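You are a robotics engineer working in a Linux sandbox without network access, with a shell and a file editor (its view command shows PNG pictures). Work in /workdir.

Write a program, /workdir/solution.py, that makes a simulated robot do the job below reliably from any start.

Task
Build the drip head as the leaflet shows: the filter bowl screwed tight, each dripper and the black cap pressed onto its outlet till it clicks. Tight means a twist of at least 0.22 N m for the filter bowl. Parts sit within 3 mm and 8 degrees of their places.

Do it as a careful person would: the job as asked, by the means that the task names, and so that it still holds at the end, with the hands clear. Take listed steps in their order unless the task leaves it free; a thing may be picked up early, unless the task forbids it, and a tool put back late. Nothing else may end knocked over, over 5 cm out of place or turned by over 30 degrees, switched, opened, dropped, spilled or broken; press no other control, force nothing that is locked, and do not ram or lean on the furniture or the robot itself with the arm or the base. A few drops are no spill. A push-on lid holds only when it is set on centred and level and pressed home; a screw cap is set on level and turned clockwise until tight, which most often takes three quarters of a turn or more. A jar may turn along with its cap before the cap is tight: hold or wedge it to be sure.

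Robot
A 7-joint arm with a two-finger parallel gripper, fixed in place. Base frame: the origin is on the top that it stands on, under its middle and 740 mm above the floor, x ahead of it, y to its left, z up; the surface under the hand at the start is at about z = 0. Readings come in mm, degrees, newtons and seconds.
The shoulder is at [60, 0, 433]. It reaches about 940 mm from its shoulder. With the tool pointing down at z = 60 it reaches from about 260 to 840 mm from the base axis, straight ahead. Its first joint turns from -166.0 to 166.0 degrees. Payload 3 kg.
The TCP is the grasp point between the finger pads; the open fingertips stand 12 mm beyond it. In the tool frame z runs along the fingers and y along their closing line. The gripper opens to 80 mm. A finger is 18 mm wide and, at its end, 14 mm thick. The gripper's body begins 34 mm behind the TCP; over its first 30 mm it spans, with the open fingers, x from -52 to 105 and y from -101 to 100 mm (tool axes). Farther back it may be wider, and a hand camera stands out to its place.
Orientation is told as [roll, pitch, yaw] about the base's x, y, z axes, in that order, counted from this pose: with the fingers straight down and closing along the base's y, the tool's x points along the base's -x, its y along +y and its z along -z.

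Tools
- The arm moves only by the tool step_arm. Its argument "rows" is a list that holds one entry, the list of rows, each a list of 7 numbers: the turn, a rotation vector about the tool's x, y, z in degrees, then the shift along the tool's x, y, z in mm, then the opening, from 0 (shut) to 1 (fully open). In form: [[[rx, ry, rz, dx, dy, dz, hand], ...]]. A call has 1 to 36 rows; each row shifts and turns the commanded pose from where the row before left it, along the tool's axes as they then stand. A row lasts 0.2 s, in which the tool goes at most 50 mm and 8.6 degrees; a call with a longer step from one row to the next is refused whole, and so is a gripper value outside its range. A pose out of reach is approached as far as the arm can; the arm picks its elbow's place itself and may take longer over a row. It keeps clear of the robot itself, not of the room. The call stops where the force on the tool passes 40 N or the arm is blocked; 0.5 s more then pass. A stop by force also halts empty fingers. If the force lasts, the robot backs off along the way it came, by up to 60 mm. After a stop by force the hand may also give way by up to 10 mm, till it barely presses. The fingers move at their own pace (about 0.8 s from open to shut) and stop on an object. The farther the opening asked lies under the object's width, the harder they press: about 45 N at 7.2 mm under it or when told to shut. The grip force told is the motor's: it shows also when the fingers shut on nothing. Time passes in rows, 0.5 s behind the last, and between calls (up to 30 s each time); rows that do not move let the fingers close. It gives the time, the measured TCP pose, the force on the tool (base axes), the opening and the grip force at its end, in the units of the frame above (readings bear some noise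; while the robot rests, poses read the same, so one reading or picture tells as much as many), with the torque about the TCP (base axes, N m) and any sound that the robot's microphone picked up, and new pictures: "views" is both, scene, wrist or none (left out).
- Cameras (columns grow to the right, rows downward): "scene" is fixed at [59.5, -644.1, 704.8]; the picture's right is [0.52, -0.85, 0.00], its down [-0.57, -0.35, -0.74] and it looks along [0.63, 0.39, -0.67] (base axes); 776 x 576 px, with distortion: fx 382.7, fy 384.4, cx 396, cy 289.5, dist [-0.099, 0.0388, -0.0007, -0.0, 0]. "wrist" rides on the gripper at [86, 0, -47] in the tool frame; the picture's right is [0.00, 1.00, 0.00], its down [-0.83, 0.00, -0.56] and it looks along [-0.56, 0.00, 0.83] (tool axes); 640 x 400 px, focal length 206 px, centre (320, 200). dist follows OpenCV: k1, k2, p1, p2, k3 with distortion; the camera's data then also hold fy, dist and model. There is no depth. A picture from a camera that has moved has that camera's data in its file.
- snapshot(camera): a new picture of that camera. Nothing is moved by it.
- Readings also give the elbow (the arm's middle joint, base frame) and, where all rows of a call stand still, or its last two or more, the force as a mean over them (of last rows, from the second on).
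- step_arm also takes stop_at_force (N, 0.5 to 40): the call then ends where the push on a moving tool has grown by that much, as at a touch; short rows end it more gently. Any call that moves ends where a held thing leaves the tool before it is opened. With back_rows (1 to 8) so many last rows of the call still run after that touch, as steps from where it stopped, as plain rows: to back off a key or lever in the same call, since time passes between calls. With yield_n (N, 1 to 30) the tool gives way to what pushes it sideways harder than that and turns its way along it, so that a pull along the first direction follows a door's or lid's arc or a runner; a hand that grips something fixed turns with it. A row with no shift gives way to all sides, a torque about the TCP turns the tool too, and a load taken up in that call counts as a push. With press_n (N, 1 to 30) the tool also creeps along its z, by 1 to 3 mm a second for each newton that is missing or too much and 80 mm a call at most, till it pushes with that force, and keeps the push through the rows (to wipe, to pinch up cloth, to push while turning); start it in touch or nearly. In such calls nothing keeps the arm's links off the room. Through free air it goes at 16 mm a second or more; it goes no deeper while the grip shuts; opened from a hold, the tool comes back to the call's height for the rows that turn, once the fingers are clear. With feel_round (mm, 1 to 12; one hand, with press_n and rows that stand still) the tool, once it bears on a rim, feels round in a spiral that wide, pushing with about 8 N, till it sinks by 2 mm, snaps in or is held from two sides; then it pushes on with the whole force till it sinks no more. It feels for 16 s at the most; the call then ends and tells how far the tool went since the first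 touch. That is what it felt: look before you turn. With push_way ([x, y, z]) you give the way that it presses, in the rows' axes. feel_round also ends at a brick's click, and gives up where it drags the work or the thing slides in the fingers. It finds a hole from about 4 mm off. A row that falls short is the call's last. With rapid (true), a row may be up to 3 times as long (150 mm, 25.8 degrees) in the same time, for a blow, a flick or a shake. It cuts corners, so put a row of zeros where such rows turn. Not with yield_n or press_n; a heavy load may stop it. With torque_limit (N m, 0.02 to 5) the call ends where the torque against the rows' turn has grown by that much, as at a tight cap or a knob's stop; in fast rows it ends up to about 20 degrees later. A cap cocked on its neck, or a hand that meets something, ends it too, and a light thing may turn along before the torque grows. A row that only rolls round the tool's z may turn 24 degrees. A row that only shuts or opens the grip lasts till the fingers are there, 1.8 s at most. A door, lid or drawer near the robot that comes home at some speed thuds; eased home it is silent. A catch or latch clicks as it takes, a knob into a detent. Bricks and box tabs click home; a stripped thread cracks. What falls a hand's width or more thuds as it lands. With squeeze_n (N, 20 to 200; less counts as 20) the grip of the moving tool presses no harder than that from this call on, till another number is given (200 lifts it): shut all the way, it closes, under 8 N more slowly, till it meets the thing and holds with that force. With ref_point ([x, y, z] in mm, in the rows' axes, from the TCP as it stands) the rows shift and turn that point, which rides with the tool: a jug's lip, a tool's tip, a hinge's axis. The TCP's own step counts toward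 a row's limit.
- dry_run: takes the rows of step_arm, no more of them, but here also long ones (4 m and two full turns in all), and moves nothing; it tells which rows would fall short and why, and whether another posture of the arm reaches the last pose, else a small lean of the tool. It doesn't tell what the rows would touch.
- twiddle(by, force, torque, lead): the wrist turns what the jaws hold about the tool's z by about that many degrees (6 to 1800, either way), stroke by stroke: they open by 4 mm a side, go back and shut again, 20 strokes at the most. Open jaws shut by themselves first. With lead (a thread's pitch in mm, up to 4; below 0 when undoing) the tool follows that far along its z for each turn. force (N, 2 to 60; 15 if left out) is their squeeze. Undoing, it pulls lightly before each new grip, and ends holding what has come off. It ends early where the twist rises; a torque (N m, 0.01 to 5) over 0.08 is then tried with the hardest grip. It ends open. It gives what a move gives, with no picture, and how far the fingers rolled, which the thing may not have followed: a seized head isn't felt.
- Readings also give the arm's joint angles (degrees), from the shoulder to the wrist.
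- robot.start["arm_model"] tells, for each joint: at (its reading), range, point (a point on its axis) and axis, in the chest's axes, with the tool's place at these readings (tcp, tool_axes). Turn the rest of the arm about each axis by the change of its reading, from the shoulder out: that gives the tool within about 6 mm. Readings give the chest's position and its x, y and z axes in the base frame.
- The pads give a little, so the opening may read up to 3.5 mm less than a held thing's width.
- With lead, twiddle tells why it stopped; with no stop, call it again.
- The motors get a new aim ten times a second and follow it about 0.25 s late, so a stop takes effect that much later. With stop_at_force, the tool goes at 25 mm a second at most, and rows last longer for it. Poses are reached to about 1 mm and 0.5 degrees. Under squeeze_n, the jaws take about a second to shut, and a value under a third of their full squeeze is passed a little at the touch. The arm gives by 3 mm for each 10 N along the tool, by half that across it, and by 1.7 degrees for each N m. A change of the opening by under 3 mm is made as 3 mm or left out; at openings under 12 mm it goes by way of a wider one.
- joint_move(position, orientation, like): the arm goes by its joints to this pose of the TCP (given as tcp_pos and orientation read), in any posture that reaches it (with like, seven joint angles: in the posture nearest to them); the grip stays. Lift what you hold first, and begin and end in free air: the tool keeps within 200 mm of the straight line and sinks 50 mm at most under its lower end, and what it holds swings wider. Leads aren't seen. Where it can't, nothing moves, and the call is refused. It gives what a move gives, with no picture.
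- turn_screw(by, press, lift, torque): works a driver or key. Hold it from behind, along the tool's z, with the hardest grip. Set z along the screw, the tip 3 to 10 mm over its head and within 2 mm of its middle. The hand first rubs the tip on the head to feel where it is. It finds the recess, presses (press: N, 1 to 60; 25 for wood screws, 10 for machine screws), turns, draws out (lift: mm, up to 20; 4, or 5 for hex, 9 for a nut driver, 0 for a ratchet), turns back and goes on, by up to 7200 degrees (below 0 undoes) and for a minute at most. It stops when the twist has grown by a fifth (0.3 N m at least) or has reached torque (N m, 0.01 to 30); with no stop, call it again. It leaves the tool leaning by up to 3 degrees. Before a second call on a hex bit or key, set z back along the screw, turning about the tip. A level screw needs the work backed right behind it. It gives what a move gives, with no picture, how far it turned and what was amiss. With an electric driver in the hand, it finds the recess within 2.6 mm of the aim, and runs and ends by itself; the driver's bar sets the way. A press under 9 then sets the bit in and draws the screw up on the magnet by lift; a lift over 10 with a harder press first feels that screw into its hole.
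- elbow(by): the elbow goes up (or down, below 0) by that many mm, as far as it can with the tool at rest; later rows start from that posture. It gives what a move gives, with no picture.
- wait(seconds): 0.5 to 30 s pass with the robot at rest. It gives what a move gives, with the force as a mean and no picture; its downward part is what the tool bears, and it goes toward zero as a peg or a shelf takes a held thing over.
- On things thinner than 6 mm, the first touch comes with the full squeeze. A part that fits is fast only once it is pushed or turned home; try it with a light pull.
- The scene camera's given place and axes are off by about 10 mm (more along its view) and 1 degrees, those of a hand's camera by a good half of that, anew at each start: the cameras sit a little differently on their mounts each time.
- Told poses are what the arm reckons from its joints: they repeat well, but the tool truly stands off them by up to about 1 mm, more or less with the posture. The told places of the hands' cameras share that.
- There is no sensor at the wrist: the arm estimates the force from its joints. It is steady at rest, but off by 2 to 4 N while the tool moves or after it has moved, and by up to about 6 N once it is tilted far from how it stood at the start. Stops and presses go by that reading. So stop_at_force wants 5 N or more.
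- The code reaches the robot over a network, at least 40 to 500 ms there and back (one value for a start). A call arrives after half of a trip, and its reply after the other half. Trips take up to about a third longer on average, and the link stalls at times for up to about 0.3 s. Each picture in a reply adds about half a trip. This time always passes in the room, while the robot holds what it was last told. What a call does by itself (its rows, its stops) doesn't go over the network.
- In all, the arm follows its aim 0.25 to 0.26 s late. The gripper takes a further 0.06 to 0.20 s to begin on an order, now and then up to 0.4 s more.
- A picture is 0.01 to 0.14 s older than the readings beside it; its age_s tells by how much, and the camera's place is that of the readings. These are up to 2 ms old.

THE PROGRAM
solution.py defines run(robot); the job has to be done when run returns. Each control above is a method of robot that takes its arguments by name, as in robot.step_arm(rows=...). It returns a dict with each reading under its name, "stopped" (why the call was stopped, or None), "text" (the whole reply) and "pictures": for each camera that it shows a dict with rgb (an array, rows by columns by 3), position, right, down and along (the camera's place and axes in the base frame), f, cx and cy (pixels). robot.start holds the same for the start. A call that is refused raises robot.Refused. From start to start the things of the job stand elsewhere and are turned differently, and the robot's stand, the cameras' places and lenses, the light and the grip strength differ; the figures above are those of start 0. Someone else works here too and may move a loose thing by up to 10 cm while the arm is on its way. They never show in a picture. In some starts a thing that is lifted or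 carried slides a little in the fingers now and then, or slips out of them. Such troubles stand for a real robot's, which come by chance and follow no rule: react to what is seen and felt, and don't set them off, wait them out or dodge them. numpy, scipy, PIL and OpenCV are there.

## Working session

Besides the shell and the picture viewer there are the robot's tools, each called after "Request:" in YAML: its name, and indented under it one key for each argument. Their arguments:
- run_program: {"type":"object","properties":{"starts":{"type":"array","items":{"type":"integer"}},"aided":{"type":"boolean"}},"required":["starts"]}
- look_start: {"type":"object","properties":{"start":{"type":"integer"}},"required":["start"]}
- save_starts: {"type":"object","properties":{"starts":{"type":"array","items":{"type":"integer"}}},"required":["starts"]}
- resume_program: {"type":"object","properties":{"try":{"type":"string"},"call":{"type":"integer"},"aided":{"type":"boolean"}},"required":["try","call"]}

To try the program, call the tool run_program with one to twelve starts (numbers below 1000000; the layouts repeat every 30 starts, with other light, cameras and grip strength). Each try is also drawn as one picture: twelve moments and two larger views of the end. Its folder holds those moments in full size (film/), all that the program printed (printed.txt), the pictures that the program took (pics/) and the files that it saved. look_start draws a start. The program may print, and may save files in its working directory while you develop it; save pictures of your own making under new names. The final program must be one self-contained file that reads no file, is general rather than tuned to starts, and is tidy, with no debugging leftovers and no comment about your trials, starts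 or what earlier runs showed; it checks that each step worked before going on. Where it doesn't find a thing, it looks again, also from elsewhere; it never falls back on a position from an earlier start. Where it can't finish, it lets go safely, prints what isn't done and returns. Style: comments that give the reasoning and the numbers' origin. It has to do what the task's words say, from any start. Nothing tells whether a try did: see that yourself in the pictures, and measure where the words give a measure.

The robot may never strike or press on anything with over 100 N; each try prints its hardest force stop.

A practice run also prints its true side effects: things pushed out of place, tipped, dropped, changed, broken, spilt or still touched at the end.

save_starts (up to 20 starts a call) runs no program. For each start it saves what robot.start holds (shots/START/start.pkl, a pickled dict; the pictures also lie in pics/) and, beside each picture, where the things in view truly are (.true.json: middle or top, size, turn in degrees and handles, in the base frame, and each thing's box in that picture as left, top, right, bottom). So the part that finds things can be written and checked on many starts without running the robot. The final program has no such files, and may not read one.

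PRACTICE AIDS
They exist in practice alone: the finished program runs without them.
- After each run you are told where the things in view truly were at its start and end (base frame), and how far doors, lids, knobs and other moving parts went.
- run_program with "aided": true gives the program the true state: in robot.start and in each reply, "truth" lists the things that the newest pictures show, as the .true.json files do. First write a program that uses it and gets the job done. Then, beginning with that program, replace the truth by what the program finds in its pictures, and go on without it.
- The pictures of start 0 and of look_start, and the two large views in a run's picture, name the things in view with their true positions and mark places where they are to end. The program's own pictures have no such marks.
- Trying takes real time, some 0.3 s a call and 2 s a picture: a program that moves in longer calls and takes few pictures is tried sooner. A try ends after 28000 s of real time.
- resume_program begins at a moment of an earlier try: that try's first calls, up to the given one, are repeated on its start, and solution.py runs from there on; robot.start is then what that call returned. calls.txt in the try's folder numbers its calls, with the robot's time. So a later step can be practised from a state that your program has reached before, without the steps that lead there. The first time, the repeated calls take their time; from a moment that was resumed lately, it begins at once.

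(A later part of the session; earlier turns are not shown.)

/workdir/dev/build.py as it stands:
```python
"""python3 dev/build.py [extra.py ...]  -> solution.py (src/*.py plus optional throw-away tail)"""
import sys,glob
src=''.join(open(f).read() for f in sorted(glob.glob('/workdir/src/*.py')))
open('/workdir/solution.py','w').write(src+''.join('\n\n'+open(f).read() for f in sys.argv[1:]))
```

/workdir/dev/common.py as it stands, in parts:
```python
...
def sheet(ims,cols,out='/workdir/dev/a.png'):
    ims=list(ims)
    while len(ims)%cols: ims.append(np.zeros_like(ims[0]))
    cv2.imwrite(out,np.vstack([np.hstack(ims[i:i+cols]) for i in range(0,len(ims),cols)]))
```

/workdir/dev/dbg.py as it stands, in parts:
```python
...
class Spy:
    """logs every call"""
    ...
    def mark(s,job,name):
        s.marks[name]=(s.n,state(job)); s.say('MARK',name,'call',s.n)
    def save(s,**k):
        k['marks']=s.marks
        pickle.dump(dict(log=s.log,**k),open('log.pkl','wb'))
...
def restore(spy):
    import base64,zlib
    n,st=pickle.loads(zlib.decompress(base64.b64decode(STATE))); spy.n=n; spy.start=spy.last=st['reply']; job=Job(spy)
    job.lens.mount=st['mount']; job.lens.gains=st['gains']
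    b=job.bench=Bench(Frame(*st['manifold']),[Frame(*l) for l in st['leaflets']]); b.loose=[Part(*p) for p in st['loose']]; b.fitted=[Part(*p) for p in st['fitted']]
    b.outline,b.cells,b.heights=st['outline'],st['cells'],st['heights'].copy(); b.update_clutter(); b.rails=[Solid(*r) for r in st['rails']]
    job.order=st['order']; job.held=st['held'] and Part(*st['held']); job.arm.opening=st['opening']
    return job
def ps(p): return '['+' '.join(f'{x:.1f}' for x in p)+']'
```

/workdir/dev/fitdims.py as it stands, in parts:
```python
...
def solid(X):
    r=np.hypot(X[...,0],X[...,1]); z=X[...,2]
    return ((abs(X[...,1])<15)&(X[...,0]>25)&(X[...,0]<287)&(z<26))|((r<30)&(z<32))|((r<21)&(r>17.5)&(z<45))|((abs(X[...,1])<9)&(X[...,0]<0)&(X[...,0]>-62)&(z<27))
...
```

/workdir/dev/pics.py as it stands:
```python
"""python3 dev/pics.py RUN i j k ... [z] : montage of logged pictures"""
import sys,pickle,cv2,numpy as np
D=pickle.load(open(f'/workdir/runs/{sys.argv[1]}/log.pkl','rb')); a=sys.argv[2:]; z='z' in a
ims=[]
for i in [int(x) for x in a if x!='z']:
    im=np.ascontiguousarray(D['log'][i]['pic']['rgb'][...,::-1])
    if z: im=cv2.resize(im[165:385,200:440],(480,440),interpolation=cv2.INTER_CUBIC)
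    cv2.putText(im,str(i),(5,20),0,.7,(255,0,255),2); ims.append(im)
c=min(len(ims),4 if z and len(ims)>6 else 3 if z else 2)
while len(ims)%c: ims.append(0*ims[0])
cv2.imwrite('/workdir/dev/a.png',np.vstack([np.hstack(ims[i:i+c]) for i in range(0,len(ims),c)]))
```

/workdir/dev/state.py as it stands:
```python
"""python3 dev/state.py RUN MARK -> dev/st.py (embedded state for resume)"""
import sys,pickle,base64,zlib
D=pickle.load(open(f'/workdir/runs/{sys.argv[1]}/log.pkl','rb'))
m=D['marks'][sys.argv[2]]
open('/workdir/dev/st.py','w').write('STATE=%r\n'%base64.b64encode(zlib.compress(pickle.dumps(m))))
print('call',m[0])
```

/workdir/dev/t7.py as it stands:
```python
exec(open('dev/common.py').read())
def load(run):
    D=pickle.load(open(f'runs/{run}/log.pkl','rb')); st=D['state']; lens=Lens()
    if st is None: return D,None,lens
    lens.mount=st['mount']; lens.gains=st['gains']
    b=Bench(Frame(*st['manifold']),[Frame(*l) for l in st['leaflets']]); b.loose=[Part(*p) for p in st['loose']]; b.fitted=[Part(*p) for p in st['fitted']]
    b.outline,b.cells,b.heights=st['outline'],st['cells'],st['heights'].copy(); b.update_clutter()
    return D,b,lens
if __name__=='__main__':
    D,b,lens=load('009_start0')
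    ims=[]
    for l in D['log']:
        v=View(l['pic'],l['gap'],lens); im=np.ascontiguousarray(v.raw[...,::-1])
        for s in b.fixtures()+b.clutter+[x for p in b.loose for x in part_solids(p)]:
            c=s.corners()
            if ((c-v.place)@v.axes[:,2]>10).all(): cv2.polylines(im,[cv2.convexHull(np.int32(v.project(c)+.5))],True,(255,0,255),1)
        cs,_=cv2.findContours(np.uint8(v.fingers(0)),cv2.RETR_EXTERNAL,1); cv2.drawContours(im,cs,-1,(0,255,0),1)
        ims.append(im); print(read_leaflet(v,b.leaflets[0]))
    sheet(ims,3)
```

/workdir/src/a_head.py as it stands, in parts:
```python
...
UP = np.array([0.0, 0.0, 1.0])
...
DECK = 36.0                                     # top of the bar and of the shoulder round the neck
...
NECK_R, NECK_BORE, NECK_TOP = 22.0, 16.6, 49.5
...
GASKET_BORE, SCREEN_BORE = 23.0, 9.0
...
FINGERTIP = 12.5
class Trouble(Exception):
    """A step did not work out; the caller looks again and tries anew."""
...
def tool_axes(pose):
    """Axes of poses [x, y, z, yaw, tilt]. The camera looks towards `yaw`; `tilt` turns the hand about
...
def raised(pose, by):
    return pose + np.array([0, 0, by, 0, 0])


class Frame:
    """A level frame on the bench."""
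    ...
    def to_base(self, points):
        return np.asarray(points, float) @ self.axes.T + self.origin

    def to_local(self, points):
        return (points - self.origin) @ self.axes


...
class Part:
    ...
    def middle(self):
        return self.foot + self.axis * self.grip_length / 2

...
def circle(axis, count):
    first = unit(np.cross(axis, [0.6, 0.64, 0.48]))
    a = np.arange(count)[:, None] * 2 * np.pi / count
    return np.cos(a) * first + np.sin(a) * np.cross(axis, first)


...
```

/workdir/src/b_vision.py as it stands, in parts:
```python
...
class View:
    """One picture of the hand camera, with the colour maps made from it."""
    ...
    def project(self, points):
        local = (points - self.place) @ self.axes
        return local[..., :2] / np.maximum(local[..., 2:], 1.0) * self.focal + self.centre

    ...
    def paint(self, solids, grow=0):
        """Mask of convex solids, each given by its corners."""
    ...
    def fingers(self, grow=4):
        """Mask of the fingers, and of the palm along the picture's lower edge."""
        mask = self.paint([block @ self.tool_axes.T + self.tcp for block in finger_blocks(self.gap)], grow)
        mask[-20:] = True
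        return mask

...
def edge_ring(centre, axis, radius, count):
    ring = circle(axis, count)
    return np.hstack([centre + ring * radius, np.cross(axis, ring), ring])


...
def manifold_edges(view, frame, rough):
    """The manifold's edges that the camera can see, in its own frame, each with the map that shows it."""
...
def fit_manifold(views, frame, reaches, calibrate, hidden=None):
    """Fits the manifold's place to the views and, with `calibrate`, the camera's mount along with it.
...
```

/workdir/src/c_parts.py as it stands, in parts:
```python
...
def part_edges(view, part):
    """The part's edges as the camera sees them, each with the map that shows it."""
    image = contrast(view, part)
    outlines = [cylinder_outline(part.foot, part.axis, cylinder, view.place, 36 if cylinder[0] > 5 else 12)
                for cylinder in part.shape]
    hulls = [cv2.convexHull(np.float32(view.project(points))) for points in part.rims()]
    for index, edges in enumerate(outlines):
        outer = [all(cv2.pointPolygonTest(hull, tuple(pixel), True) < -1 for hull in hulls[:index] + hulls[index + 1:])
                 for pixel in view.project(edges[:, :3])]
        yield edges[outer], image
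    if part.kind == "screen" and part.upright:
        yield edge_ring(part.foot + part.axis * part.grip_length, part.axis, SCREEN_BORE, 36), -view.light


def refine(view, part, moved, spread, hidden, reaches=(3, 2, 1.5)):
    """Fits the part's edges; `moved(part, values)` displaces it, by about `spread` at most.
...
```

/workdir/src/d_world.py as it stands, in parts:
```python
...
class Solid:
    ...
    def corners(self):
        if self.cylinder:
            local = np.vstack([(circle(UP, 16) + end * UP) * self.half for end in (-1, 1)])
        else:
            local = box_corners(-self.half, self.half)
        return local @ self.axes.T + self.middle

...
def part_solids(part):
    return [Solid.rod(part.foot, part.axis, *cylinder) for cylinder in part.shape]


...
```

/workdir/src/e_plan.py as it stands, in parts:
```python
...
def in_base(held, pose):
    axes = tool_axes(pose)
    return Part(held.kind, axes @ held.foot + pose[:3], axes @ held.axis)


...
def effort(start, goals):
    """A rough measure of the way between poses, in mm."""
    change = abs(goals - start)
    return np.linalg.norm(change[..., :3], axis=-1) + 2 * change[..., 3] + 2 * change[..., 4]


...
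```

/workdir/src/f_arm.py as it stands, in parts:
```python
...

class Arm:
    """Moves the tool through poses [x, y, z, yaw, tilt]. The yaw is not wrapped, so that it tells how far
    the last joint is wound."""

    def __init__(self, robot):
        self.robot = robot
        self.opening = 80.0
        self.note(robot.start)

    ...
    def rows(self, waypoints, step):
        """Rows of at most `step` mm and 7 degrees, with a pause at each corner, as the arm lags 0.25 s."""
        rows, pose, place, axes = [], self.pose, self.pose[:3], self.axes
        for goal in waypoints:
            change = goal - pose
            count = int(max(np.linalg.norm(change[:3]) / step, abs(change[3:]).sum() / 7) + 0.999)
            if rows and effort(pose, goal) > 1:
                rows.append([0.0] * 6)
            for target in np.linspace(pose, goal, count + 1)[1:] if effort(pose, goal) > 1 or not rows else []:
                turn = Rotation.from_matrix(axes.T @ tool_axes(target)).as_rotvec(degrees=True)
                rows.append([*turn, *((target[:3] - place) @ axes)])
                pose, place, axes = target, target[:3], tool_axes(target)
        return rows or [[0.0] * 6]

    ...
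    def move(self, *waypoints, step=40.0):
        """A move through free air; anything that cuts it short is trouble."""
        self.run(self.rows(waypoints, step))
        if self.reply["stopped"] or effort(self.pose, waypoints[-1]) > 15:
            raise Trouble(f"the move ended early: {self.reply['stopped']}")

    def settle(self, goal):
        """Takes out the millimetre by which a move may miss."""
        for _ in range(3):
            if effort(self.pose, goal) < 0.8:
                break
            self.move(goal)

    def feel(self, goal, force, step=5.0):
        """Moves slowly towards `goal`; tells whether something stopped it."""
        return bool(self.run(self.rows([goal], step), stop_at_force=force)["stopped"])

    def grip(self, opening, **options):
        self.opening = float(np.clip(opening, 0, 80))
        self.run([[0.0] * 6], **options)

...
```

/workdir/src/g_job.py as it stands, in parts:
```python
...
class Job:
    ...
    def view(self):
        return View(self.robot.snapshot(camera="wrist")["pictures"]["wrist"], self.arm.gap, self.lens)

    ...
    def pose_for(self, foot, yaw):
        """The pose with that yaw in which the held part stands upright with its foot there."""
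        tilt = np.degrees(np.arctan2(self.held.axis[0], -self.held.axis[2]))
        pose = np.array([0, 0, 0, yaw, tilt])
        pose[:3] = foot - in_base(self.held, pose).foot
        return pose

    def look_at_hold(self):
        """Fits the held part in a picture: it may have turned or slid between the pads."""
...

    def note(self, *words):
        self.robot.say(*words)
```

View /workdir/dev/a.png

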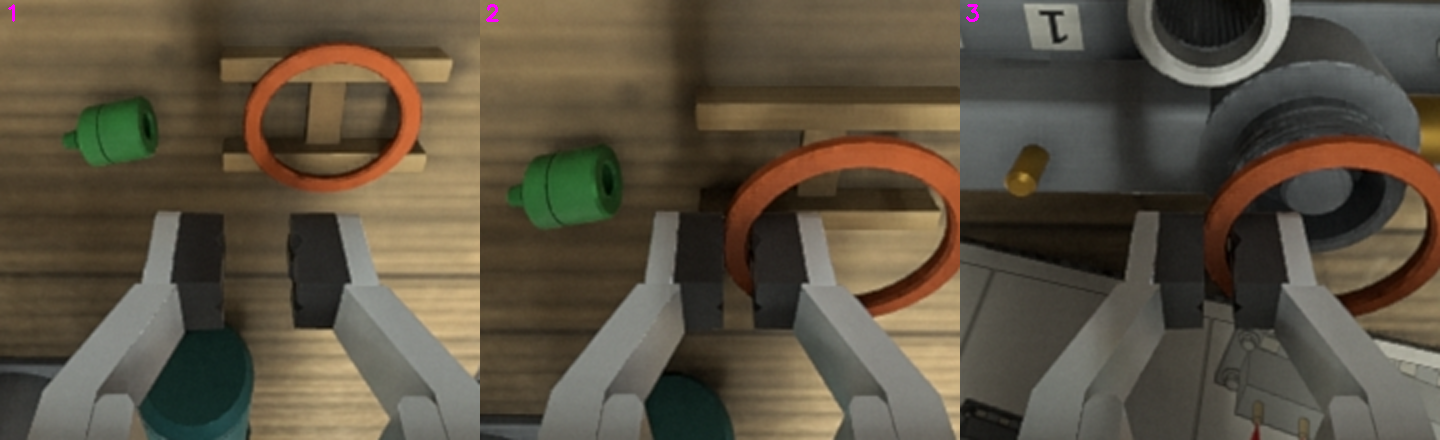

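```bash
cd /workdir; cat > dev/e6.py <<'E'
OFF=(2,0)
def run(robot):
    spy=Spy(robot); job=restore(spy); arm=job.arm; m=job.bench.manifold
    def snap():
        o=spy.snapshot(camera='wrist'); print([(t['centre'],t['tilt']) for t in o['truth'] if 'gasket' in t['name']])
    try:
        m=Frame(635.2,48.2,93.8,.3); yaw=arm.pose[3]
        g=job.pose_for(m.to_base([*OFF,NECK_TOP+6]),yaw); arm.move(g); arm.settle(g)
        arm.feel(raised(g,-8),6.,1.); print(m.to_local(in_base(job.held,arm.pose).foot),arm.force); snap()
        arm.grip(16); snap(); arm.move(raised(arm.pose,30)); snap()
    except Exception: print(traceback.format_exc()[-600:])
    spy.save(state=None)
E
python3 dev/state.py 016_start2 gasket_hover; python3 dev/build.py dev/dbg.py dev/st.py dev/e6.py
```

```text
call 44
```

Request:
resume_program:
  try: "016_start2"
  call: 44
  aided: true

```text
start 2: the program ran to its end; ended at 118 s after 7 calls; force stops 0; side effects: none; picture: runs/017_start2/film.png
truly, at the start (base frame, mm): filter screen middle [686.0, 80.0, 31.0], turned 118.0 degrees; rubber gasket middle [836.0, -84.0, 12.0], turned 94.0 degrees; filter bowl middle [685.0, -44.0, 27.0], turned -1.0 degrees; blue dripper middle [709.0, 319.0, 10.0], turned 10.0 degrees; red dripper middle [775.0, 147.0, 10.0], turned 131.0 degrees; blanking cap middle [836.0, 69.0, 10.0], turned 98.0 degrees; yellow dripper middle [827.0, 133.0, 10.0], turned 119.0 degrees; red dripper middle [765.0, 278.0, 10.0], turned 16.0 degrees; green dripper middle [826.0, -12.0, 10.0], turned -73.0 degrees; leaflet middle [426.0, 86.0, 133.0], turned 74.0 degrees
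truly, at the end (base frame, mm): filter screen middle [686.0, 80.0, 31.0], turned 118.0 degrees; rubber gasket middle [637.0, 48.0, 47.0], turned 99.0 degrees; filter bowl middle [685.0, -44.0, 27.0], turned -1.0 degrees; blue dripper middle [709.0, 319.0, 10.0], turned 10.0 degrees; red dripper middle [775.0, 147.0, 10.0], turned 131.0 degrees; blanking cap middle [836.0, 69.0, 10.0], turned 98.0 degrees; yellow dripper middle [827.0, 133.0, 10.0], turned 119.0 degrees; red dripper middle [765.0, 278.0, 10.0], turned 16.0 degrees; green dripper middle [826.0, -12.0, 10.0], turned -73.0 degrees; leaflet middle [426.0, 86.0, 133.0], turned 74.0 degrees; long axle sleeve middle [728.0, 470.0, 19.0], turned 94.0 degrees
[ 1.94650746  0.23981942 51.06215296] [-0.9  0.4  2.5]
[([637.0, 51.0, 54.0], 1)]
[([637.0, 48.0, 47.0], 11)]
[([637.0, 48.0, 47.0], 11)]
```

```bash
cd /workdir; sed -i 's/im\[165:385,200:440\],(480,440)/im[165:355,190:450],(520,380)/' dev/pics.py; python3 dev/pics.py 017_start2 0 1 2 z
```

```text
(no output)
```

View /workdir/dev/a.png

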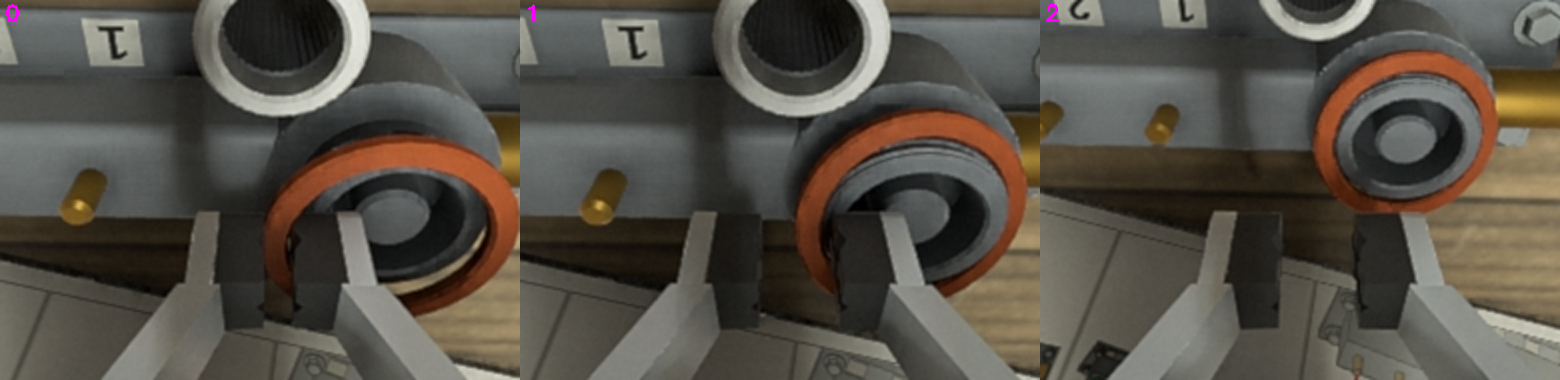

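```bash
cd /workdir; python3 - <<'E'
s=open('src/c_parts.py').read()
s=s.replace('''    if part.kind == "screen" and part.upright:''','''    if part.kind == "gasket":       # of its bore the near side shows the upper rim, the far side the lower
        rims = [edge_ring(part.foot + part.axis * h, part.axis, GASKET_BORE, 36) * np.repeat([1, 1, -1], 3)
                for h in (0.0, part.grip_length)]
        facing = ((view.place - rims[0][:, :3]) * rims[0][:, 6:]).sum(axis=1) > 0
        yield np.where(facing[:, None], *rims), image
    if part.kind == "screen" and part.upright:''')
open('src/c_parts.py','w').write(s)
E
cat > dev/t11.py <<'E'
exec(open('dev/t7.py').read().split("if __name__")[0])
D,b,lens=load('010_start2')
def zoom(v,pts,box,s=4):
    x0,y0,x1,y1=box; im=cv2.resize(np.ascontiguousarray(v.raw[y0:y1,x0:x1,::-1]),None,fx=s,fy=s,interpolation=cv2.INTER_CUBIC)
    for P,c in pts:
        for q in v.project(P): cv2.circle(im,tuple(np.int32(((q-[x0,y0]+.5)*s-.5)*8)),10,c,-1,shift=3)
    return im
def hold(v,part,spread):
    def moved(part, values):
        turn = Rotation.from_rotvec(v.tool_axes @ values[3:], degrees=True)
        return Part(part.kind, v.tcp + turn.apply(part.foot - v.tcp) + v.tool_axes @ values[:3], turn.apply(part.axis))
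    return refine(v,part,moved,spread,v.fingers(2),(6,4,2,1.5))
if __name__=='__main__':
  ims=[]
  for run,i in (('016_start2',2),('016_start2',3),('017_start2',0)):
    l=pickle.load(open(f'runs/{run}/log.pkl','rb'))['log'][i]; v=View(l['pic'],l['gap'],lens)
    p=Part('gasket',v.tool_axes@[-1.3,25.2,11.7]+v.tcp,v.tool_axes@[.108,0,-.994])
    p,sh=hold(v,p,[3,.5,3,2,3,6]); print(((p.foot-v.tcp)@v.tool_axes).round(2),(p.axis@v.tool_axes).round(3),sh,p.middle.round(1),[t['centre'] for t in l['truth'] if 'gasket' in t['name']],(v.tcp-l['p']).round(2))
    m,n=fit_manifold([v],b.manifold,(3,2),False,v.paint(p.rims(),2)); print(m.origin.round(2),n)
    if i!=2: ims.append(zoom(v,[(e[:,:3],(255,0,255)) for e,_ in part_edges(v,p)]+[(m.to_base(e[:,:3]),(0,255,0)) for e,_ in manifold_edges(v,m,False)]+[(m.to_base(circle(UP,40)*r+UP*z),(255,255,0)) for r,z in ((31,36),(22,49.5))],(270,160,470,340)))
  sheet(ims,2)
E
python3 dev/t11.py
```

```text
[-1.7  25.27 12.21] [ 0.091  0.008 -0.996] 0.625 [834.6 -83.2  31.1] [[836.0, -84.0, 32.0]] [ 0.26 -0.29  0.89]
[6.3295e+02 4.8630e+01 4.3000e-01] 12
[-1.55 25.18 12.07] [ 0.09   0.013 -0.996] 0.625 [634.2  48.4  61.3] [[636.0, 49.0, 62.0]] [-0.65  0.04 -0.07]
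[6.3503e+02 4.7850e+01 3.0000e-01] 123
[-1.78 25.3  12.39] [ 0.097  0.009 -0.995] 0.6145833333333334 [635.2  49.8  53.1] [[637.0, 51.0, 54.0]] [-0.12 -0.07  0.06]
[6.3493e+02 4.7610e+01 2.1000e-01] 114
```

View /workdir/dev/a.png

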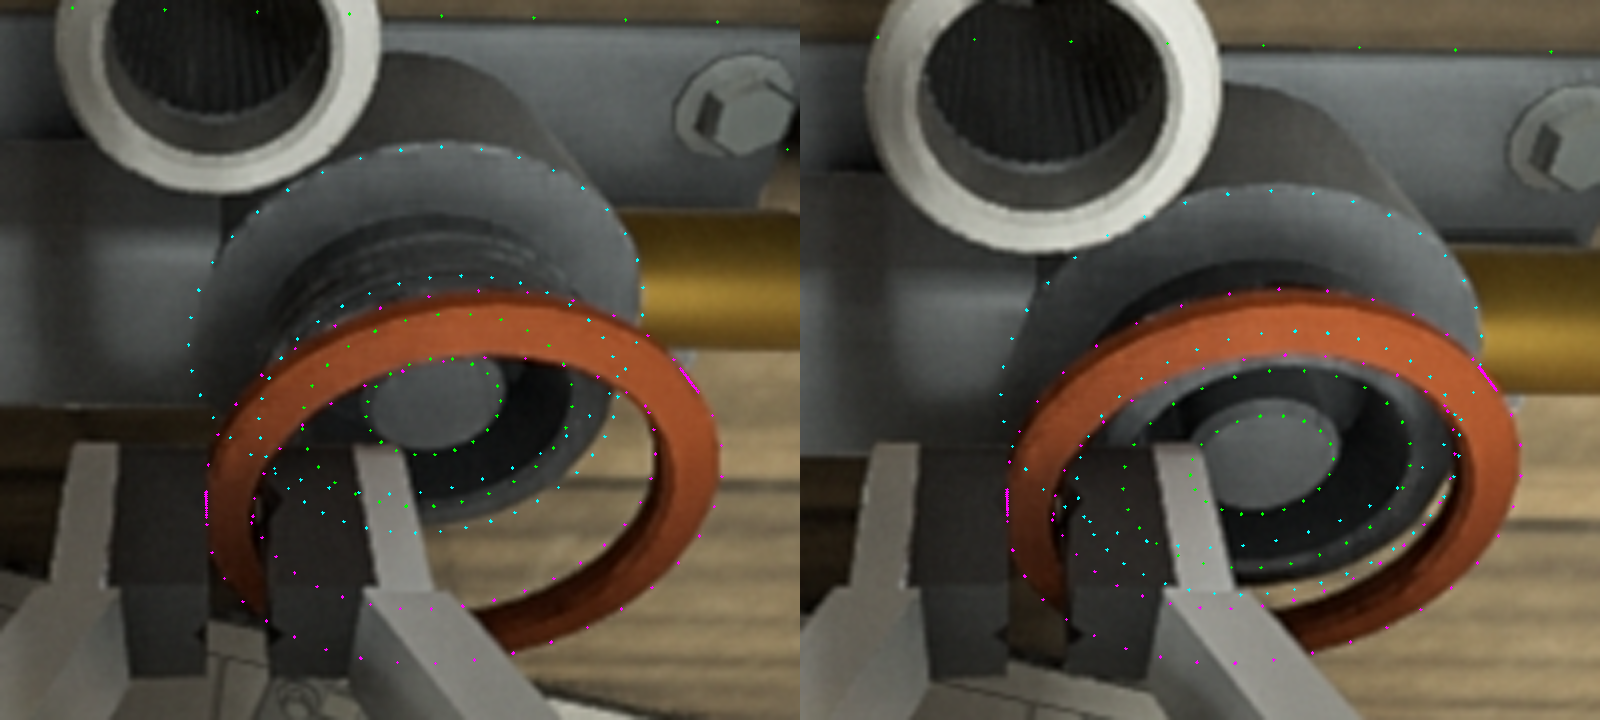

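```bash
cd /workdir; tail -4 runs/017_start2/calls.txt | cut -c1-150; cat > dev/e6.py <<'E'
def run(robot):
    spy=Spy(robot); arm=Arm(spy)
    def snap():
        o=spy.snapshot(camera='wrist'); print([(t['centre'],t['tilt']) for t in o['truth'] if 'gasket' in t['name']],arm.pose.round(1),arm.force)
    try:
        arm.grip(48)
        g=np.array([635.0,47.7,DECK+4+FINGERTIP,184,0]); arm.move(raised(g,20)); arm.settle(raised(g,20)); snap()
        arm.feel(raised(g,-1),6.,1.5); snap(); arm.move(raised(g,30)); snap()
    except Exception: print(traceback.format_exc()[-600:])
    spy.save(state=None)
E
python3 dev/build.py dev/dbg.py dev/e6.py
```

```text
48 114.7 s step_arm
49 115.2 s snapshot
50 116.8 s step_arm
51 117.3 s snapshot
```

Request:
resume_program:
  try: "017_start2"
  call: 50
  aided: true

```text
start 2: the program ran to its end; ended at 127 s after 8 calls; force stops 0; side effects: none; picture: runs/018_start2/film.png
truly, at the start (base frame, mm): filter screen middle [686.0, 80.0, 31.0], turned 118.0 degrees; rubber gasket middle [836.0, -84.0, 12.0], turned 94.0 degrees; filter bowl middle [685.0, -44.0, 27.0], turned -1.0 degrees; blue dripper middle [709.0, 319.0, 10.0], turned 10.0 degrees; red dripper middle [775.0, 147.0, 10.0], turned 131.0 degrees; blanking cap middle [836.0, 69.0, 10.0], turned 98.0 degrees; yellow dripper middle [827.0, 133.0, 10.0], turned 119.0 degrees; red dripper middle [765.0, 278.0, 10.0], turned 16.0 degrees; green dripper middle [826.0, -12.0, 10.0], turned -73.0 degrees; leaflet middle [426.0, 86.0, 133.0], turned 74.0 degrees
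truly, at the end (base frame, mm): filter screen middle [686.0, 80.0, 31.0], turned 118.0 degrees; rubber gasket middle [637.0, 48.0, 47.0], turned 99.0 degrees; filter bowl middle [685.0, -44.0, 27.0], turned -1.0 degrees; blue dripper middle [709.0, 319.0, 10.0], turned 10.0 degrees; red dripper middle [775.0, 147.0, 10.0], turned 131.0 degrees; blanking cap middle [836.0, 69.0, 10.0], turned 98.0 degrees; yellow dripper middle [827.0, 133.0, 10.0], turned 119.0 degrees; red dripper middle [765.0, 278.0, 10.0], turned 16.0 degrees; green dripper middle [826.0, -12.0, 10.0], turned -73.0 degrees; leaflet middle [426.0, 86.0, 133.0], turned 74.0 degrees; long axle sleeve middle [728.0, 470.0, 19.0], turned 94.0 degrees
[([637.0, 48.0, 47.0], 11)] [634.6  47.4  72.4 183.9   0. ] [-1.7  0.   1.3]
[([637.0, 48.0, 47.0], 9)] [635.5  47.   65.6 183.9   0. ] [-0.7 -0.6  1.3]
[([637.0, 48.0, 47.0], 9)] [634.5  47.5  82.7 184.3   0. ] [ 0.3 -0.5  0.8]
```

```bash
cd /workdir; cat > dev/e6.py <<'E'
def run(robot):
    spy=Spy(robot); arm=Arm(spy); arm.opening=48
    def snap():
        o=spy.snapshot(camera='wrist'); print([(t['centre'],t['tilt']) for t in o['truth'] if 'gasket' in t['name']],arm.pose.round(1),arm.force,arm.reply['text'][-250:] if 0 else '')
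    try:
        arm.run([[0]*6]*2,press_n=6.,feel_round=3.); snap()
        arm.move(raised(arm.pose,30)); snap()
    except Exception: print(traceback.format_exc()[-600:])
    spy.save(state=None)
E
python3 dev/build.py dev/dbg.py dev/e6.py; tail -5 runs/018_start2/calls.txt
```

```text
54 121.4 s snapshot
55 124.1 s step_arm
56 124.7 s snapshot
57 126.3 s step_arm
58 126.9 s snapshot
```

Request:
resume_program:
  try: "018_start2"
  call: 55
  aided: true

```text
start 2: the program ran to its end; ended at 145 s after 4 calls; force stops 0; side effects: none; picture: runs/019_start2/film.png
truly, at the start (base frame, mm): filter screen middle [686.0, 80.0, 31.0], turned 118.0 degrees; rubber gasket middle [836.0, -84.0, 12.0], turned 94.0 degrees; filter bowl middle [685.0, -44.0, 27.0], turned -1.0 degrees; blue dripper middle [709.0, 319.0, 10.0], turned 10.0 degrees; red dripper middle [775.0, 147.0, 10.0], turned 131.0 degrees; blanking cap middle [836.0, 69.0, 10.0], turned 98.0 degrees; yellow dripper middle [827.0, 133.0, 10.0], turned 119.0 degrees; red dripper middle [765.0, 278.0, 10.0], turned 16.0 degrees; green dripper middle [826.0, -12.0, 10.0], turned -73.0 degrees; leaflet middle [426.0, 86.0, 133.0], turned 74.0 degrees
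truly, at the end (base frame, mm): filter screen middle [686.0, 80.0, 31.0], turned 118.0 degrees; rubber gasket middle [637.0, 48.0, 41.0], turned 99.0 degrees; filter bowl middle [685.0, -44.0, 27.0], turned -1.0 degrees; blue dripper middle [709.0, 319.0, 10.0], turned 10.0 degrees; red dripper middle [775.0, 147.0, 10.0], turned 131.0 degrees; blanking cap middle [836.0, 69.0, 10.0], turned 98.0 degrees; yellow dripper middle [827.0, 133.0, 10.0], turned 119.0 degrees; red dripper middle [765.0, 278.0, 10.0], turned 16.0 degrees; green dripper middle [826.0, -12.0, 10.0], turned -73.0 degrees; leaflet middle [426.0, 86.0, 133.0], turned 74.0 degrees; long axle sleeve middle [728.0, 470.0, 19.0], turned 94.0 degrees
[([637.0, 48.0, 41.0], 0)] [ 6.327e+02  4.560e+01  5.580e+01  1.808e+02 -6.000e-01] [ -1.3 -10.3  10.5] 
[([637.0, 48.0, 41.0], 0)] [ 6.329e+02  5.220e+01  8.410e+01  1.812e+02 -6.000e-01] [ 1.9  1.2 -0.4]
```

```bash
cd /workdir; cat runs/019_start2/log.txt
```

```text
#1 step_arm 2 {'press_n': 6.0, 'feel_round': 3.0} t141.8 [632.7, 45.6, 55.8] [-0.7, -0.6, -179.2] F [-1.3, -10.3, 10.5] T [0.0, 0.3, -0.1] gap 48.9 2.4 q [-13, 47, 15, 114, -26, 23, -158] mean force: [0.56, -0.75, 7.49] | the tool went since the first touch: [-3.1, -1.5, -8.6]
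#2 snap 0
#3 step_arm 1  t144.1 [632.9, 52.2, 84.1] [0.0, -0.6, -178.8] F [1.9, 1.2, -0.4] T [0.01, 0.13, -0.04] gap 48.3 0.0 q [-13, 43, 16, 116, -26, 25, -158] 
#4 snap 1
```

```bash
cd /workdir; python3 - <<'E'
s=open('src/f_arm.py').read()
a=s.index("    def settle"); b=s.index("    def feel")
s=s[:a]+'''    def settle(self, goal, within=0.6):
        """Each move misses by a few tenths of a millimetre at random; shifts again till it is close."""
        for _ in range(6):
            if np.linalg.norm(goal[:3] - self.pose[:3]) < within:
                break
            self.run([[0, 0, 0, *((goal[:3] - self.pose[:3]) @ self.axes * 0.8)], STILL])

'''+s[b:]
s=s.replace("rows.append([0.0] * 6)","rows.append(STILL)").replace("rows or [[0.0] * 6]","rows or [STILL]").replace("self.run([[0.0] * 6], **options)","self.run([STILL], **options)")
s=s.replace("self.run(self.rows(waypoints, step))\n","self.run(self.rows(waypoints, step) + [STILL] * 2)\n")
s=s.replace("class Arm:","STILL = [0.0] * 6\n\n\nclass Arm:")
open('src/f_arm.py','w').write(s)
s=open('src/g_job.py').read()
s=s.replace('''    def note(self''','''    def align(self, seat, yaw):
        """Brings the held part's foot to `seat`, a point in the manifold's frame. Part and manifold are fitted
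        in the same picture, so the errors of camera and arm cancel."""
        for _ in range(3):
            view = self.look_at_hold()
            part = in_base(self.held, self.arm.pose)
            solids = [solid.corners() for other in self.bench.loose + self.bench.fitted for solid in part_solids(other)]
            frame, agreed = fit_manifold([view], self.bench.manifold, (3, 2), False, view.paint(solids + part.rims(), 2))
            goal = self.pose_for(frame.to_base(seat), yaw)
            self.note("align", (frame.origin - self.bench.manifold.origin).round(1), agreed, (goal - self.arm.pose).round(1))
            if effort(self.arm.pose, goal) < 4:
                goal[3:] = self.arm.pose[3:]
                goal[:3] += frame.to_base(seat) - in_base(self.held, goal).foot
                self.arm.settle(goal, 0.45)
                return frame
            self.arm.move(goal)
        raise Trouble("the part does not stay put in the grip")

    def note(self''')
open('src/g_job.py','w').write(s)
E
cat > dev/e6.py <<'E'
def run(robot):
    spy=Spy(robot); job=restore(spy); arm=job.arm; m=job.bench.manifold
    def snap():
        o=spy.snapshot(camera='wrist'); print([(t['centre'],t['tilt']) for t in o['truth'] if 'gasket' in t['name']])
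    try:
        m=job.align([0,0,NECK_TOP+3],arm.pose[3])
        print(m.to_local(in_base(job.held,arm.pose).foot),arm.force); snap()
        arm.grip(16); snap(); arm.move(raised(arm.pose,30)); snap()
        job.held=None; job.bench.fitted.append(Part('gasket',m.to_base([0,0,DECK]),UP)); spy.mark(job,'gasket_done')
    except Exception: print(traceback.format_exc()[-600:])
    spy.save(state=None)
E
python3 dev/state.py 016_start2 gasket_hover; python3 dev/build.py dev/dbg.py dev/st.py dev/e6.py
```

```text
call 44
```

Request:
resume_program:
  try: "016_start2"
  call: 44
  aided: true

```text
start 2: the program ran to its end; ended at 118 s after 8 calls; force stops 0; side effects: none; picture: runs/020_start2/film.png
truly, at the start (base frame, mm): filter screen middle [686.0, 80.0, 31.0], turned 118.0 degrees; rubber gasket middle [836.0, -84.0, 12.0], turned 94.0 degrees; filter bowl middle [685.0, -44.0, 27.0], turned -1.0 degrees; blue dripper middle [709.0, 319.0, 10.0], turned 10.0 degrees; red dripper middle [775.0, 147.0, 10.0], turned 131.0 degrees; blanking cap middle [836.0, 69.0, 10.0], turned 98.0 degrees; yellow dripper middle [827.0, 133.0, 10.0], turned 119.0 degrees; red dripper middle [765.0, 278.0, 10.0], turned 16.0 degrees; green dripper middle [826.0, -12.0, 10.0], turned -73.0 degrees; leaflet middle [426.0, 86.0, 133.0], turned 74.0 degrees
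truly, at the end (base frame, mm): filter screen middle [686.0, 80.0, 31.0], turned 118.0 degrees; rubber gasket middle [637.0, 48.0, 47.0], turned 100.0 degrees; filter bowl middle [685.0, -44.0, 27.0], turned -1.0 degrees; blue dripper middle [709.0, 319.0, 10.0], turned 10.0 degrees; red dripper middle [775.0, 147.0, 10.0], turned 131.0 degrees; blanking cap middle [836.0, 69.0, 10.0], turned 98.0 degrees; yellow dripper middle [827.0, 133.0, 10.0], turned 119.0 degrees; red dripper middle [765.0, 278.0, 10.0], turned 16.0 degrees; green dripper middle [826.0, -12.0, 10.0], turned -73.0 degrees; leaflet middle [426.0, 86.0, 133.0], turned 74.0 degrees; long axle sleeve middle [728.0, 470.0, 19.0], turned 94.0 degrees
[-1.17130893e-01 -7.11536579e-03  5.23028207e+01] [-1.5 -0.6  2.9]
[([637.0, 48.0, 55.0], 1)]
[([637.0, 48.0, 47.0], 11)]
[([637.0, 48.0, 47.0], 11)]
```

```bash
cd /workdir; cut -c1-130 runs/020_start2/log.txt; python3 dev/pics.py 020_start2 2 3 4 z
```

```text
#45 snap 0
hold [-2.2 25.1 12. ] [ 0.09   0.029 -0.995] -> [-2.  25.3 12. ] [ 0.092  0.018 -0.996] 0.62
align [-0.4 -1.1 -0.2] 124 [ 0.7 -0.5 -6.6  0.   0.7]
#46 step_arm 3  t111.2 [633.5, 73.0, 64.8] [0.1, 5.2, -175.2] F [-1.5, -0.6, 2.9] T [0.15, -0.13, 0.02] gap 6.3 20.6 q [-6, 45, 10
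#47 snap 1
hold [-2.  25.3 12. ] [ 0.092  0.018 -0.996] -> [-1.7 25.2 12. ] [ 0.098  0.014 -0.995] 0.61
align [-0.6 -0.8 -0. ] 116 [-0.1  0.1  0.2  0.   0.4]
#48 snap 2
#49 step_arm 1  t114.3 [633.5, 72.9, 64.8] [-0.3, 5.6, -175.2] F [-1.5, -0.4, 3.8] T [0.15, -0.1, -0.05] gap 16.2 0.0 q [-7, 45, 1
#50 snap 3
#51 step_arm 3  t116.8 [633.5, 72.4, 94.8] [0.1, 5.2, -175.2] F [0.6, 0.6, 1.1] T [0.09, 0.01, -0.18] gap 16.2 0.1 q [-7, 40, 12, 
#52 snap 4
MARK gasket_done call 52
```

View /workdir/dev/a.png

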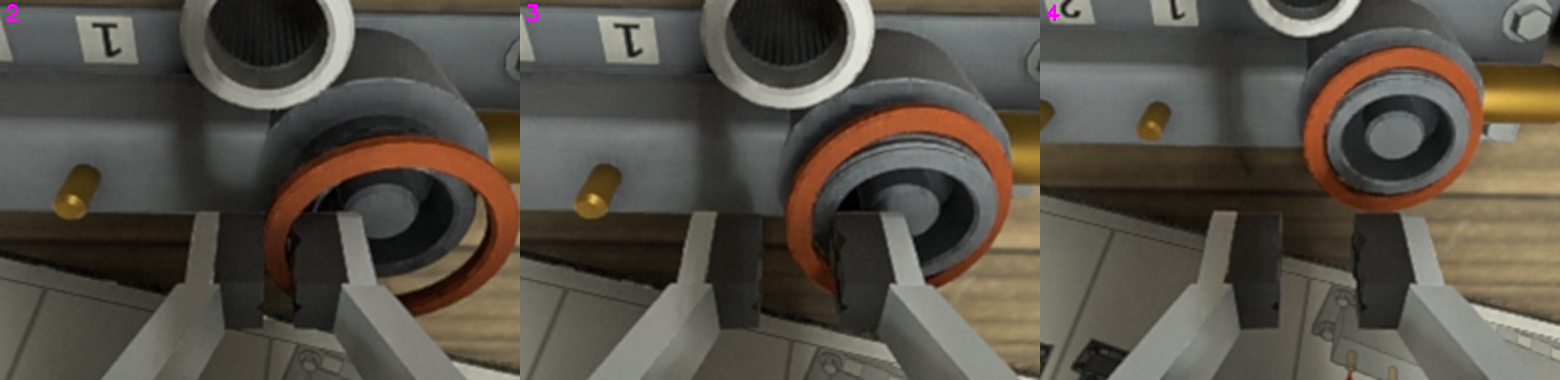

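```bash
cd /workdir; cat > dev/e6.py <<'E'
def run(robot):
    spy=Spy(robot); arm=Arm(spy)
    def snap():
        o=spy.snapshot(camera='wrist'); print([(t['centre'],t['tilt']) for t in o['truth'] if 'gasket' in t['name']],ps(arm.pose),arm.force)
    try:
        arm.grip(49)
        g=np.array([635.0,47.9,DECK+4+FINGERTIP,184,0]); arm.move(raised(g,16)); arm.settle(raised(g,16))
        for f in (5.,9.,14.,20.):
            arm.run([STILL]*12,press_n=f); snap()
        arm.move(raised(g,30)); snap()
    except Exception: print(traceback.format_exc()[-600:])
    spy.save(state=None)
E
python3 dev/build.py dev/dbg.py dev/e6.py
```

```text
(no output)
```

Request:
resume_program:
  try: "020_start2"
  call: 51
  aided: true

```text
start 2: the program ran to its end; ended at 140 s after 12 calls; force stops 0; side effects: none; picture: runs/021_start2/film.png
truly, at the start (base frame, mm): filter screen middle [686.0, 80.0, 31.0], turned 118.0 degrees; rubber gasket middle [836.0, -84.0, 12.0], turned 94.0 degrees; filter bowl middle [685.0, -44.0, 27.0], turned -1.0 degrees; blue dripper middle [709.0, 319.0, 10.0], turned 10.0 degrees; red dripper middle [775.0, 147.0, 10.0], turned 131.0 degrees; blanking cap middle [836.0, 69.0, 10.0], turned 98.0 degrees; yellow dripper middle [827.0, 133.0, 10.0], turned 119.0 degrees; red dripper middle [765.0, 278.0, 10.0], turned 16.0 degrees; green dripper middle [826.0, -12.0, 10.0], turned -73.0 degrees; leaflet middle [426.0, 86.0, 133.0], turned 74.0 degrees
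truly, at the end (base frame, mm): filter screen middle [686.0, 80.0, 31.0], turned 118.0 degrees; rubber gasket middle [637.0, 48.0, 42.0], turned 99.0 degrees; filter bowl middle [685.0, -44.0, 27.0], turned -1.0 degrees; blue dripper middle [709.0, 319.0, 10.0], turned 10.0 degrees; red dripper middle [775.0, 147.0, 10.0], turned 131.0 degrees; blanking cap middle [836.0, 69.0, 10.0], turned 98.0 degrees; yellow dripper middle [827.0, 133.0, 10.0], turned 119.0 degrees; red dripper middle [765.0, 278.0, 10.0], turned 16.0 degrees; green dripper middle [826.0, -12.0, 10.0], turned -73.0 degrees; leaflet middle [426.0, 86.0, 133.0], turned 74.0 degrees; long axle sleeve middle [728.0, 470.0, 19.0], turned 94.0 degrees
[([637.0, 48.0, 46.0], 11)] [634.8 48.0 65.1 184.0 0.1] [0.1 0.  4.1]
[([637.0, 48.0, 45.0], 7)] [635.0 48.6 61.1 184.1 0.1] [-3.5  0.8  9.4]
[([637.0, 48.0, 45.0], 5)] [635.1 48.9 60.6 184.0 -0.0] [-5.5  0.8 13.5]
[([637.0, 48.0, 42.0], 2)] [635.2 48.6 57.1 183.9 -0.0] [-7.3 -0.5 18.2]
[([637.0, 48.0, 42.0], 2)] [634.5 47.1 76.6 184.0 0.1] [1.4 1.2 1.2]
```

```bash
cd /workdir; python3 dev/pics.py 021_start2 0 1 2 3 4 z
```

```text
(no output)
```

View /workdir/dev/a.png

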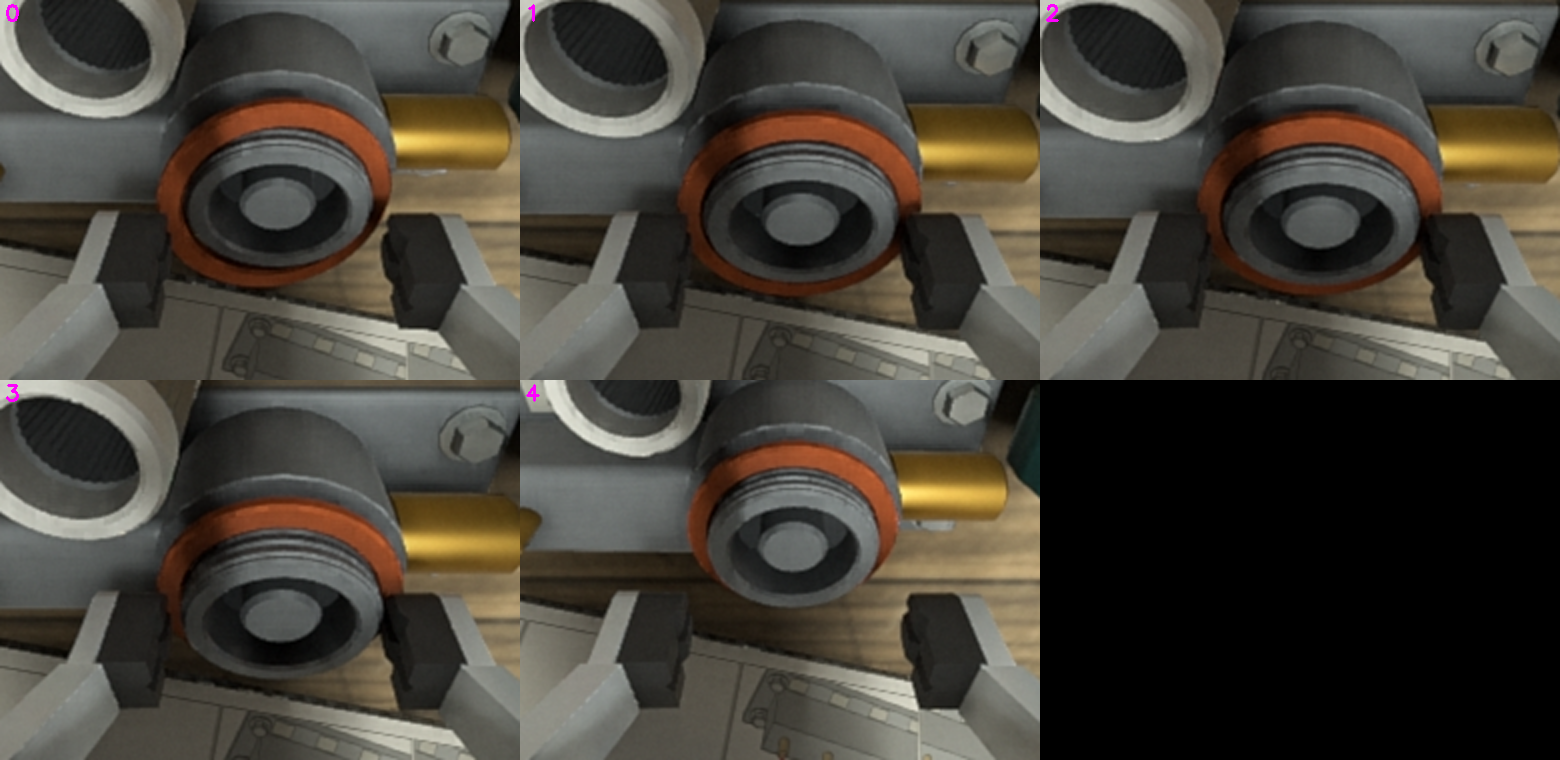

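```bash
cd /workdir; cat > dev/e6.py <<'E'
def run(robot):
    spy=Spy(robot); arm=Arm(spy)
    def snap():
        o=spy.snapshot(camera='wrist'); print([(t['centre'],t['tilt'],t['yaw']) for t in o['truth'] if 'gasket' in t['name']],ps(arm.pose),arm.force,arm.reply['ft_torque'])
    try:
        arm.grip(49)
        g=np.array([635.0,47.9,DECK+4+FINGERTIP,184,0]); arm.move(raised(g,16)); arm.settle(raised(g,16))
        tw=[[0,0,a,0,0,0] for a in (0,0,3,3,-3,-3,-3,-3,3,3,0,0)]
        for f in (10.,16.,24.,30.):
            arm.run(tw,press_n=f); snap()
        arm.move(raised(g,30)); snap()
    except Exception: print(traceback.format_exc()[-600:])
    spy.save(state=None)
E
python3 dev/build.py dev/dbg.py dev/e6.py
```

```text
(no output)
```

Request:
resume_program:
  try: "020_start2"
  call: 51
  aided: true

```text
start 2: the program ran to its end; ended at 139 s after 11 calls; force stops 0; side effects: none; picture: runs/022_start2/film.png
truly, at the start (base frame, mm): filter screen middle [686.0, 80.0, 31.0], turned 118.0 degrees; rubber gasket middle [836.0, -84.0, 12.0], turned 94.0 degrees; filter bowl middle [685.0, -44.0, 27.0], turned -1.0 degrees; blue dripper middle [709.0, 319.0, 10.0], turned 10.0 degrees; red dripper middle [775.0, 147.0, 10.0], turned 131.0 degrees; blanking cap middle [836.0, 69.0, 10.0], turned 98.0 degrees; yellow dripper middle [827.0, 133.0, 10.0], turned 119.0 degrees; red dripper middle [765.0, 278.0, 10.0], turned 16.0 degrees; green dripper middle [826.0, -12.0, 10.0], turned -73.0 degrees; leaflet middle [426.0, 86.0, 133.0], turned 74.0 degrees
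truly, at the end (base frame, mm): filter screen middle [686.0, 80.0, 31.0], turned 118.0 degrees; rubber gasket middle [637.0, 48.0, 38.0], turned 101.0 degrees; filter bowl middle [685.0, -44.0, 27.0], turned -1.0 degrees; blue dripper middle [709.0, 319.0, 10.0], turned 10.0 degrees; red dripper middle [775.0, 147.0, 10.0], turned 131.0 degrees; blanking cap middle [836.0, 69.0, 10.0], turned 98.0 degrees; yellow dripper middle [827.0, 133.0, 10.0], turned 119.0 degrees; red dripper middle [765.0, 278.0, 10.0], turned 16.0 degrees; green dripper middle [826.0, -12.0, 10.0], turned -73.0 degrees; leaflet middle [426.0, 86.0, 133.0], turned 74.0 degrees; long axle sleeve middle [728.0, 470.0, 19.0], turned 94.0 degrees
[([636.0, 47.0, 44.0], 3, 100.0)] [636.5 48.1 59.0 184.3 0.1] [ 1.  -1.2 10.3] [0.23, 0.08, 0.06]
[([637.0, 47.0, 38.0], 0, 102.0)] [637.5 48.0 52.6 184.2 0.5] [-0.8 -0.3 14.9] [0.03, 0.12, 0.06]
[([637.0, 48.0, 38.0], 0, 102.0)] [639.3 48.4 52.7 184.9 0.8] [-1.9 -2.7 23.3] [0.35, 0.07, 0.32]
[([637.0, 48.0, 38.0], 0, 101.0)] [640.7 48.6 52.6 185.0 0.8] [-1.3 -1.  30.3] [0.1, 0.11, 0.3]
Traceback (most recent call last):
  File "solution.py", line 1594, in run
    arm.move(raised(g,30)); snap()
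    ~~~~~~~~^^^^^^^^^^^^^^
  File "solution.py", line 1315, in move
    raise Trouble(f"the move ended early: {self.reply['stopped']}")
<run_path>.Trouble: the move ended early: None
```

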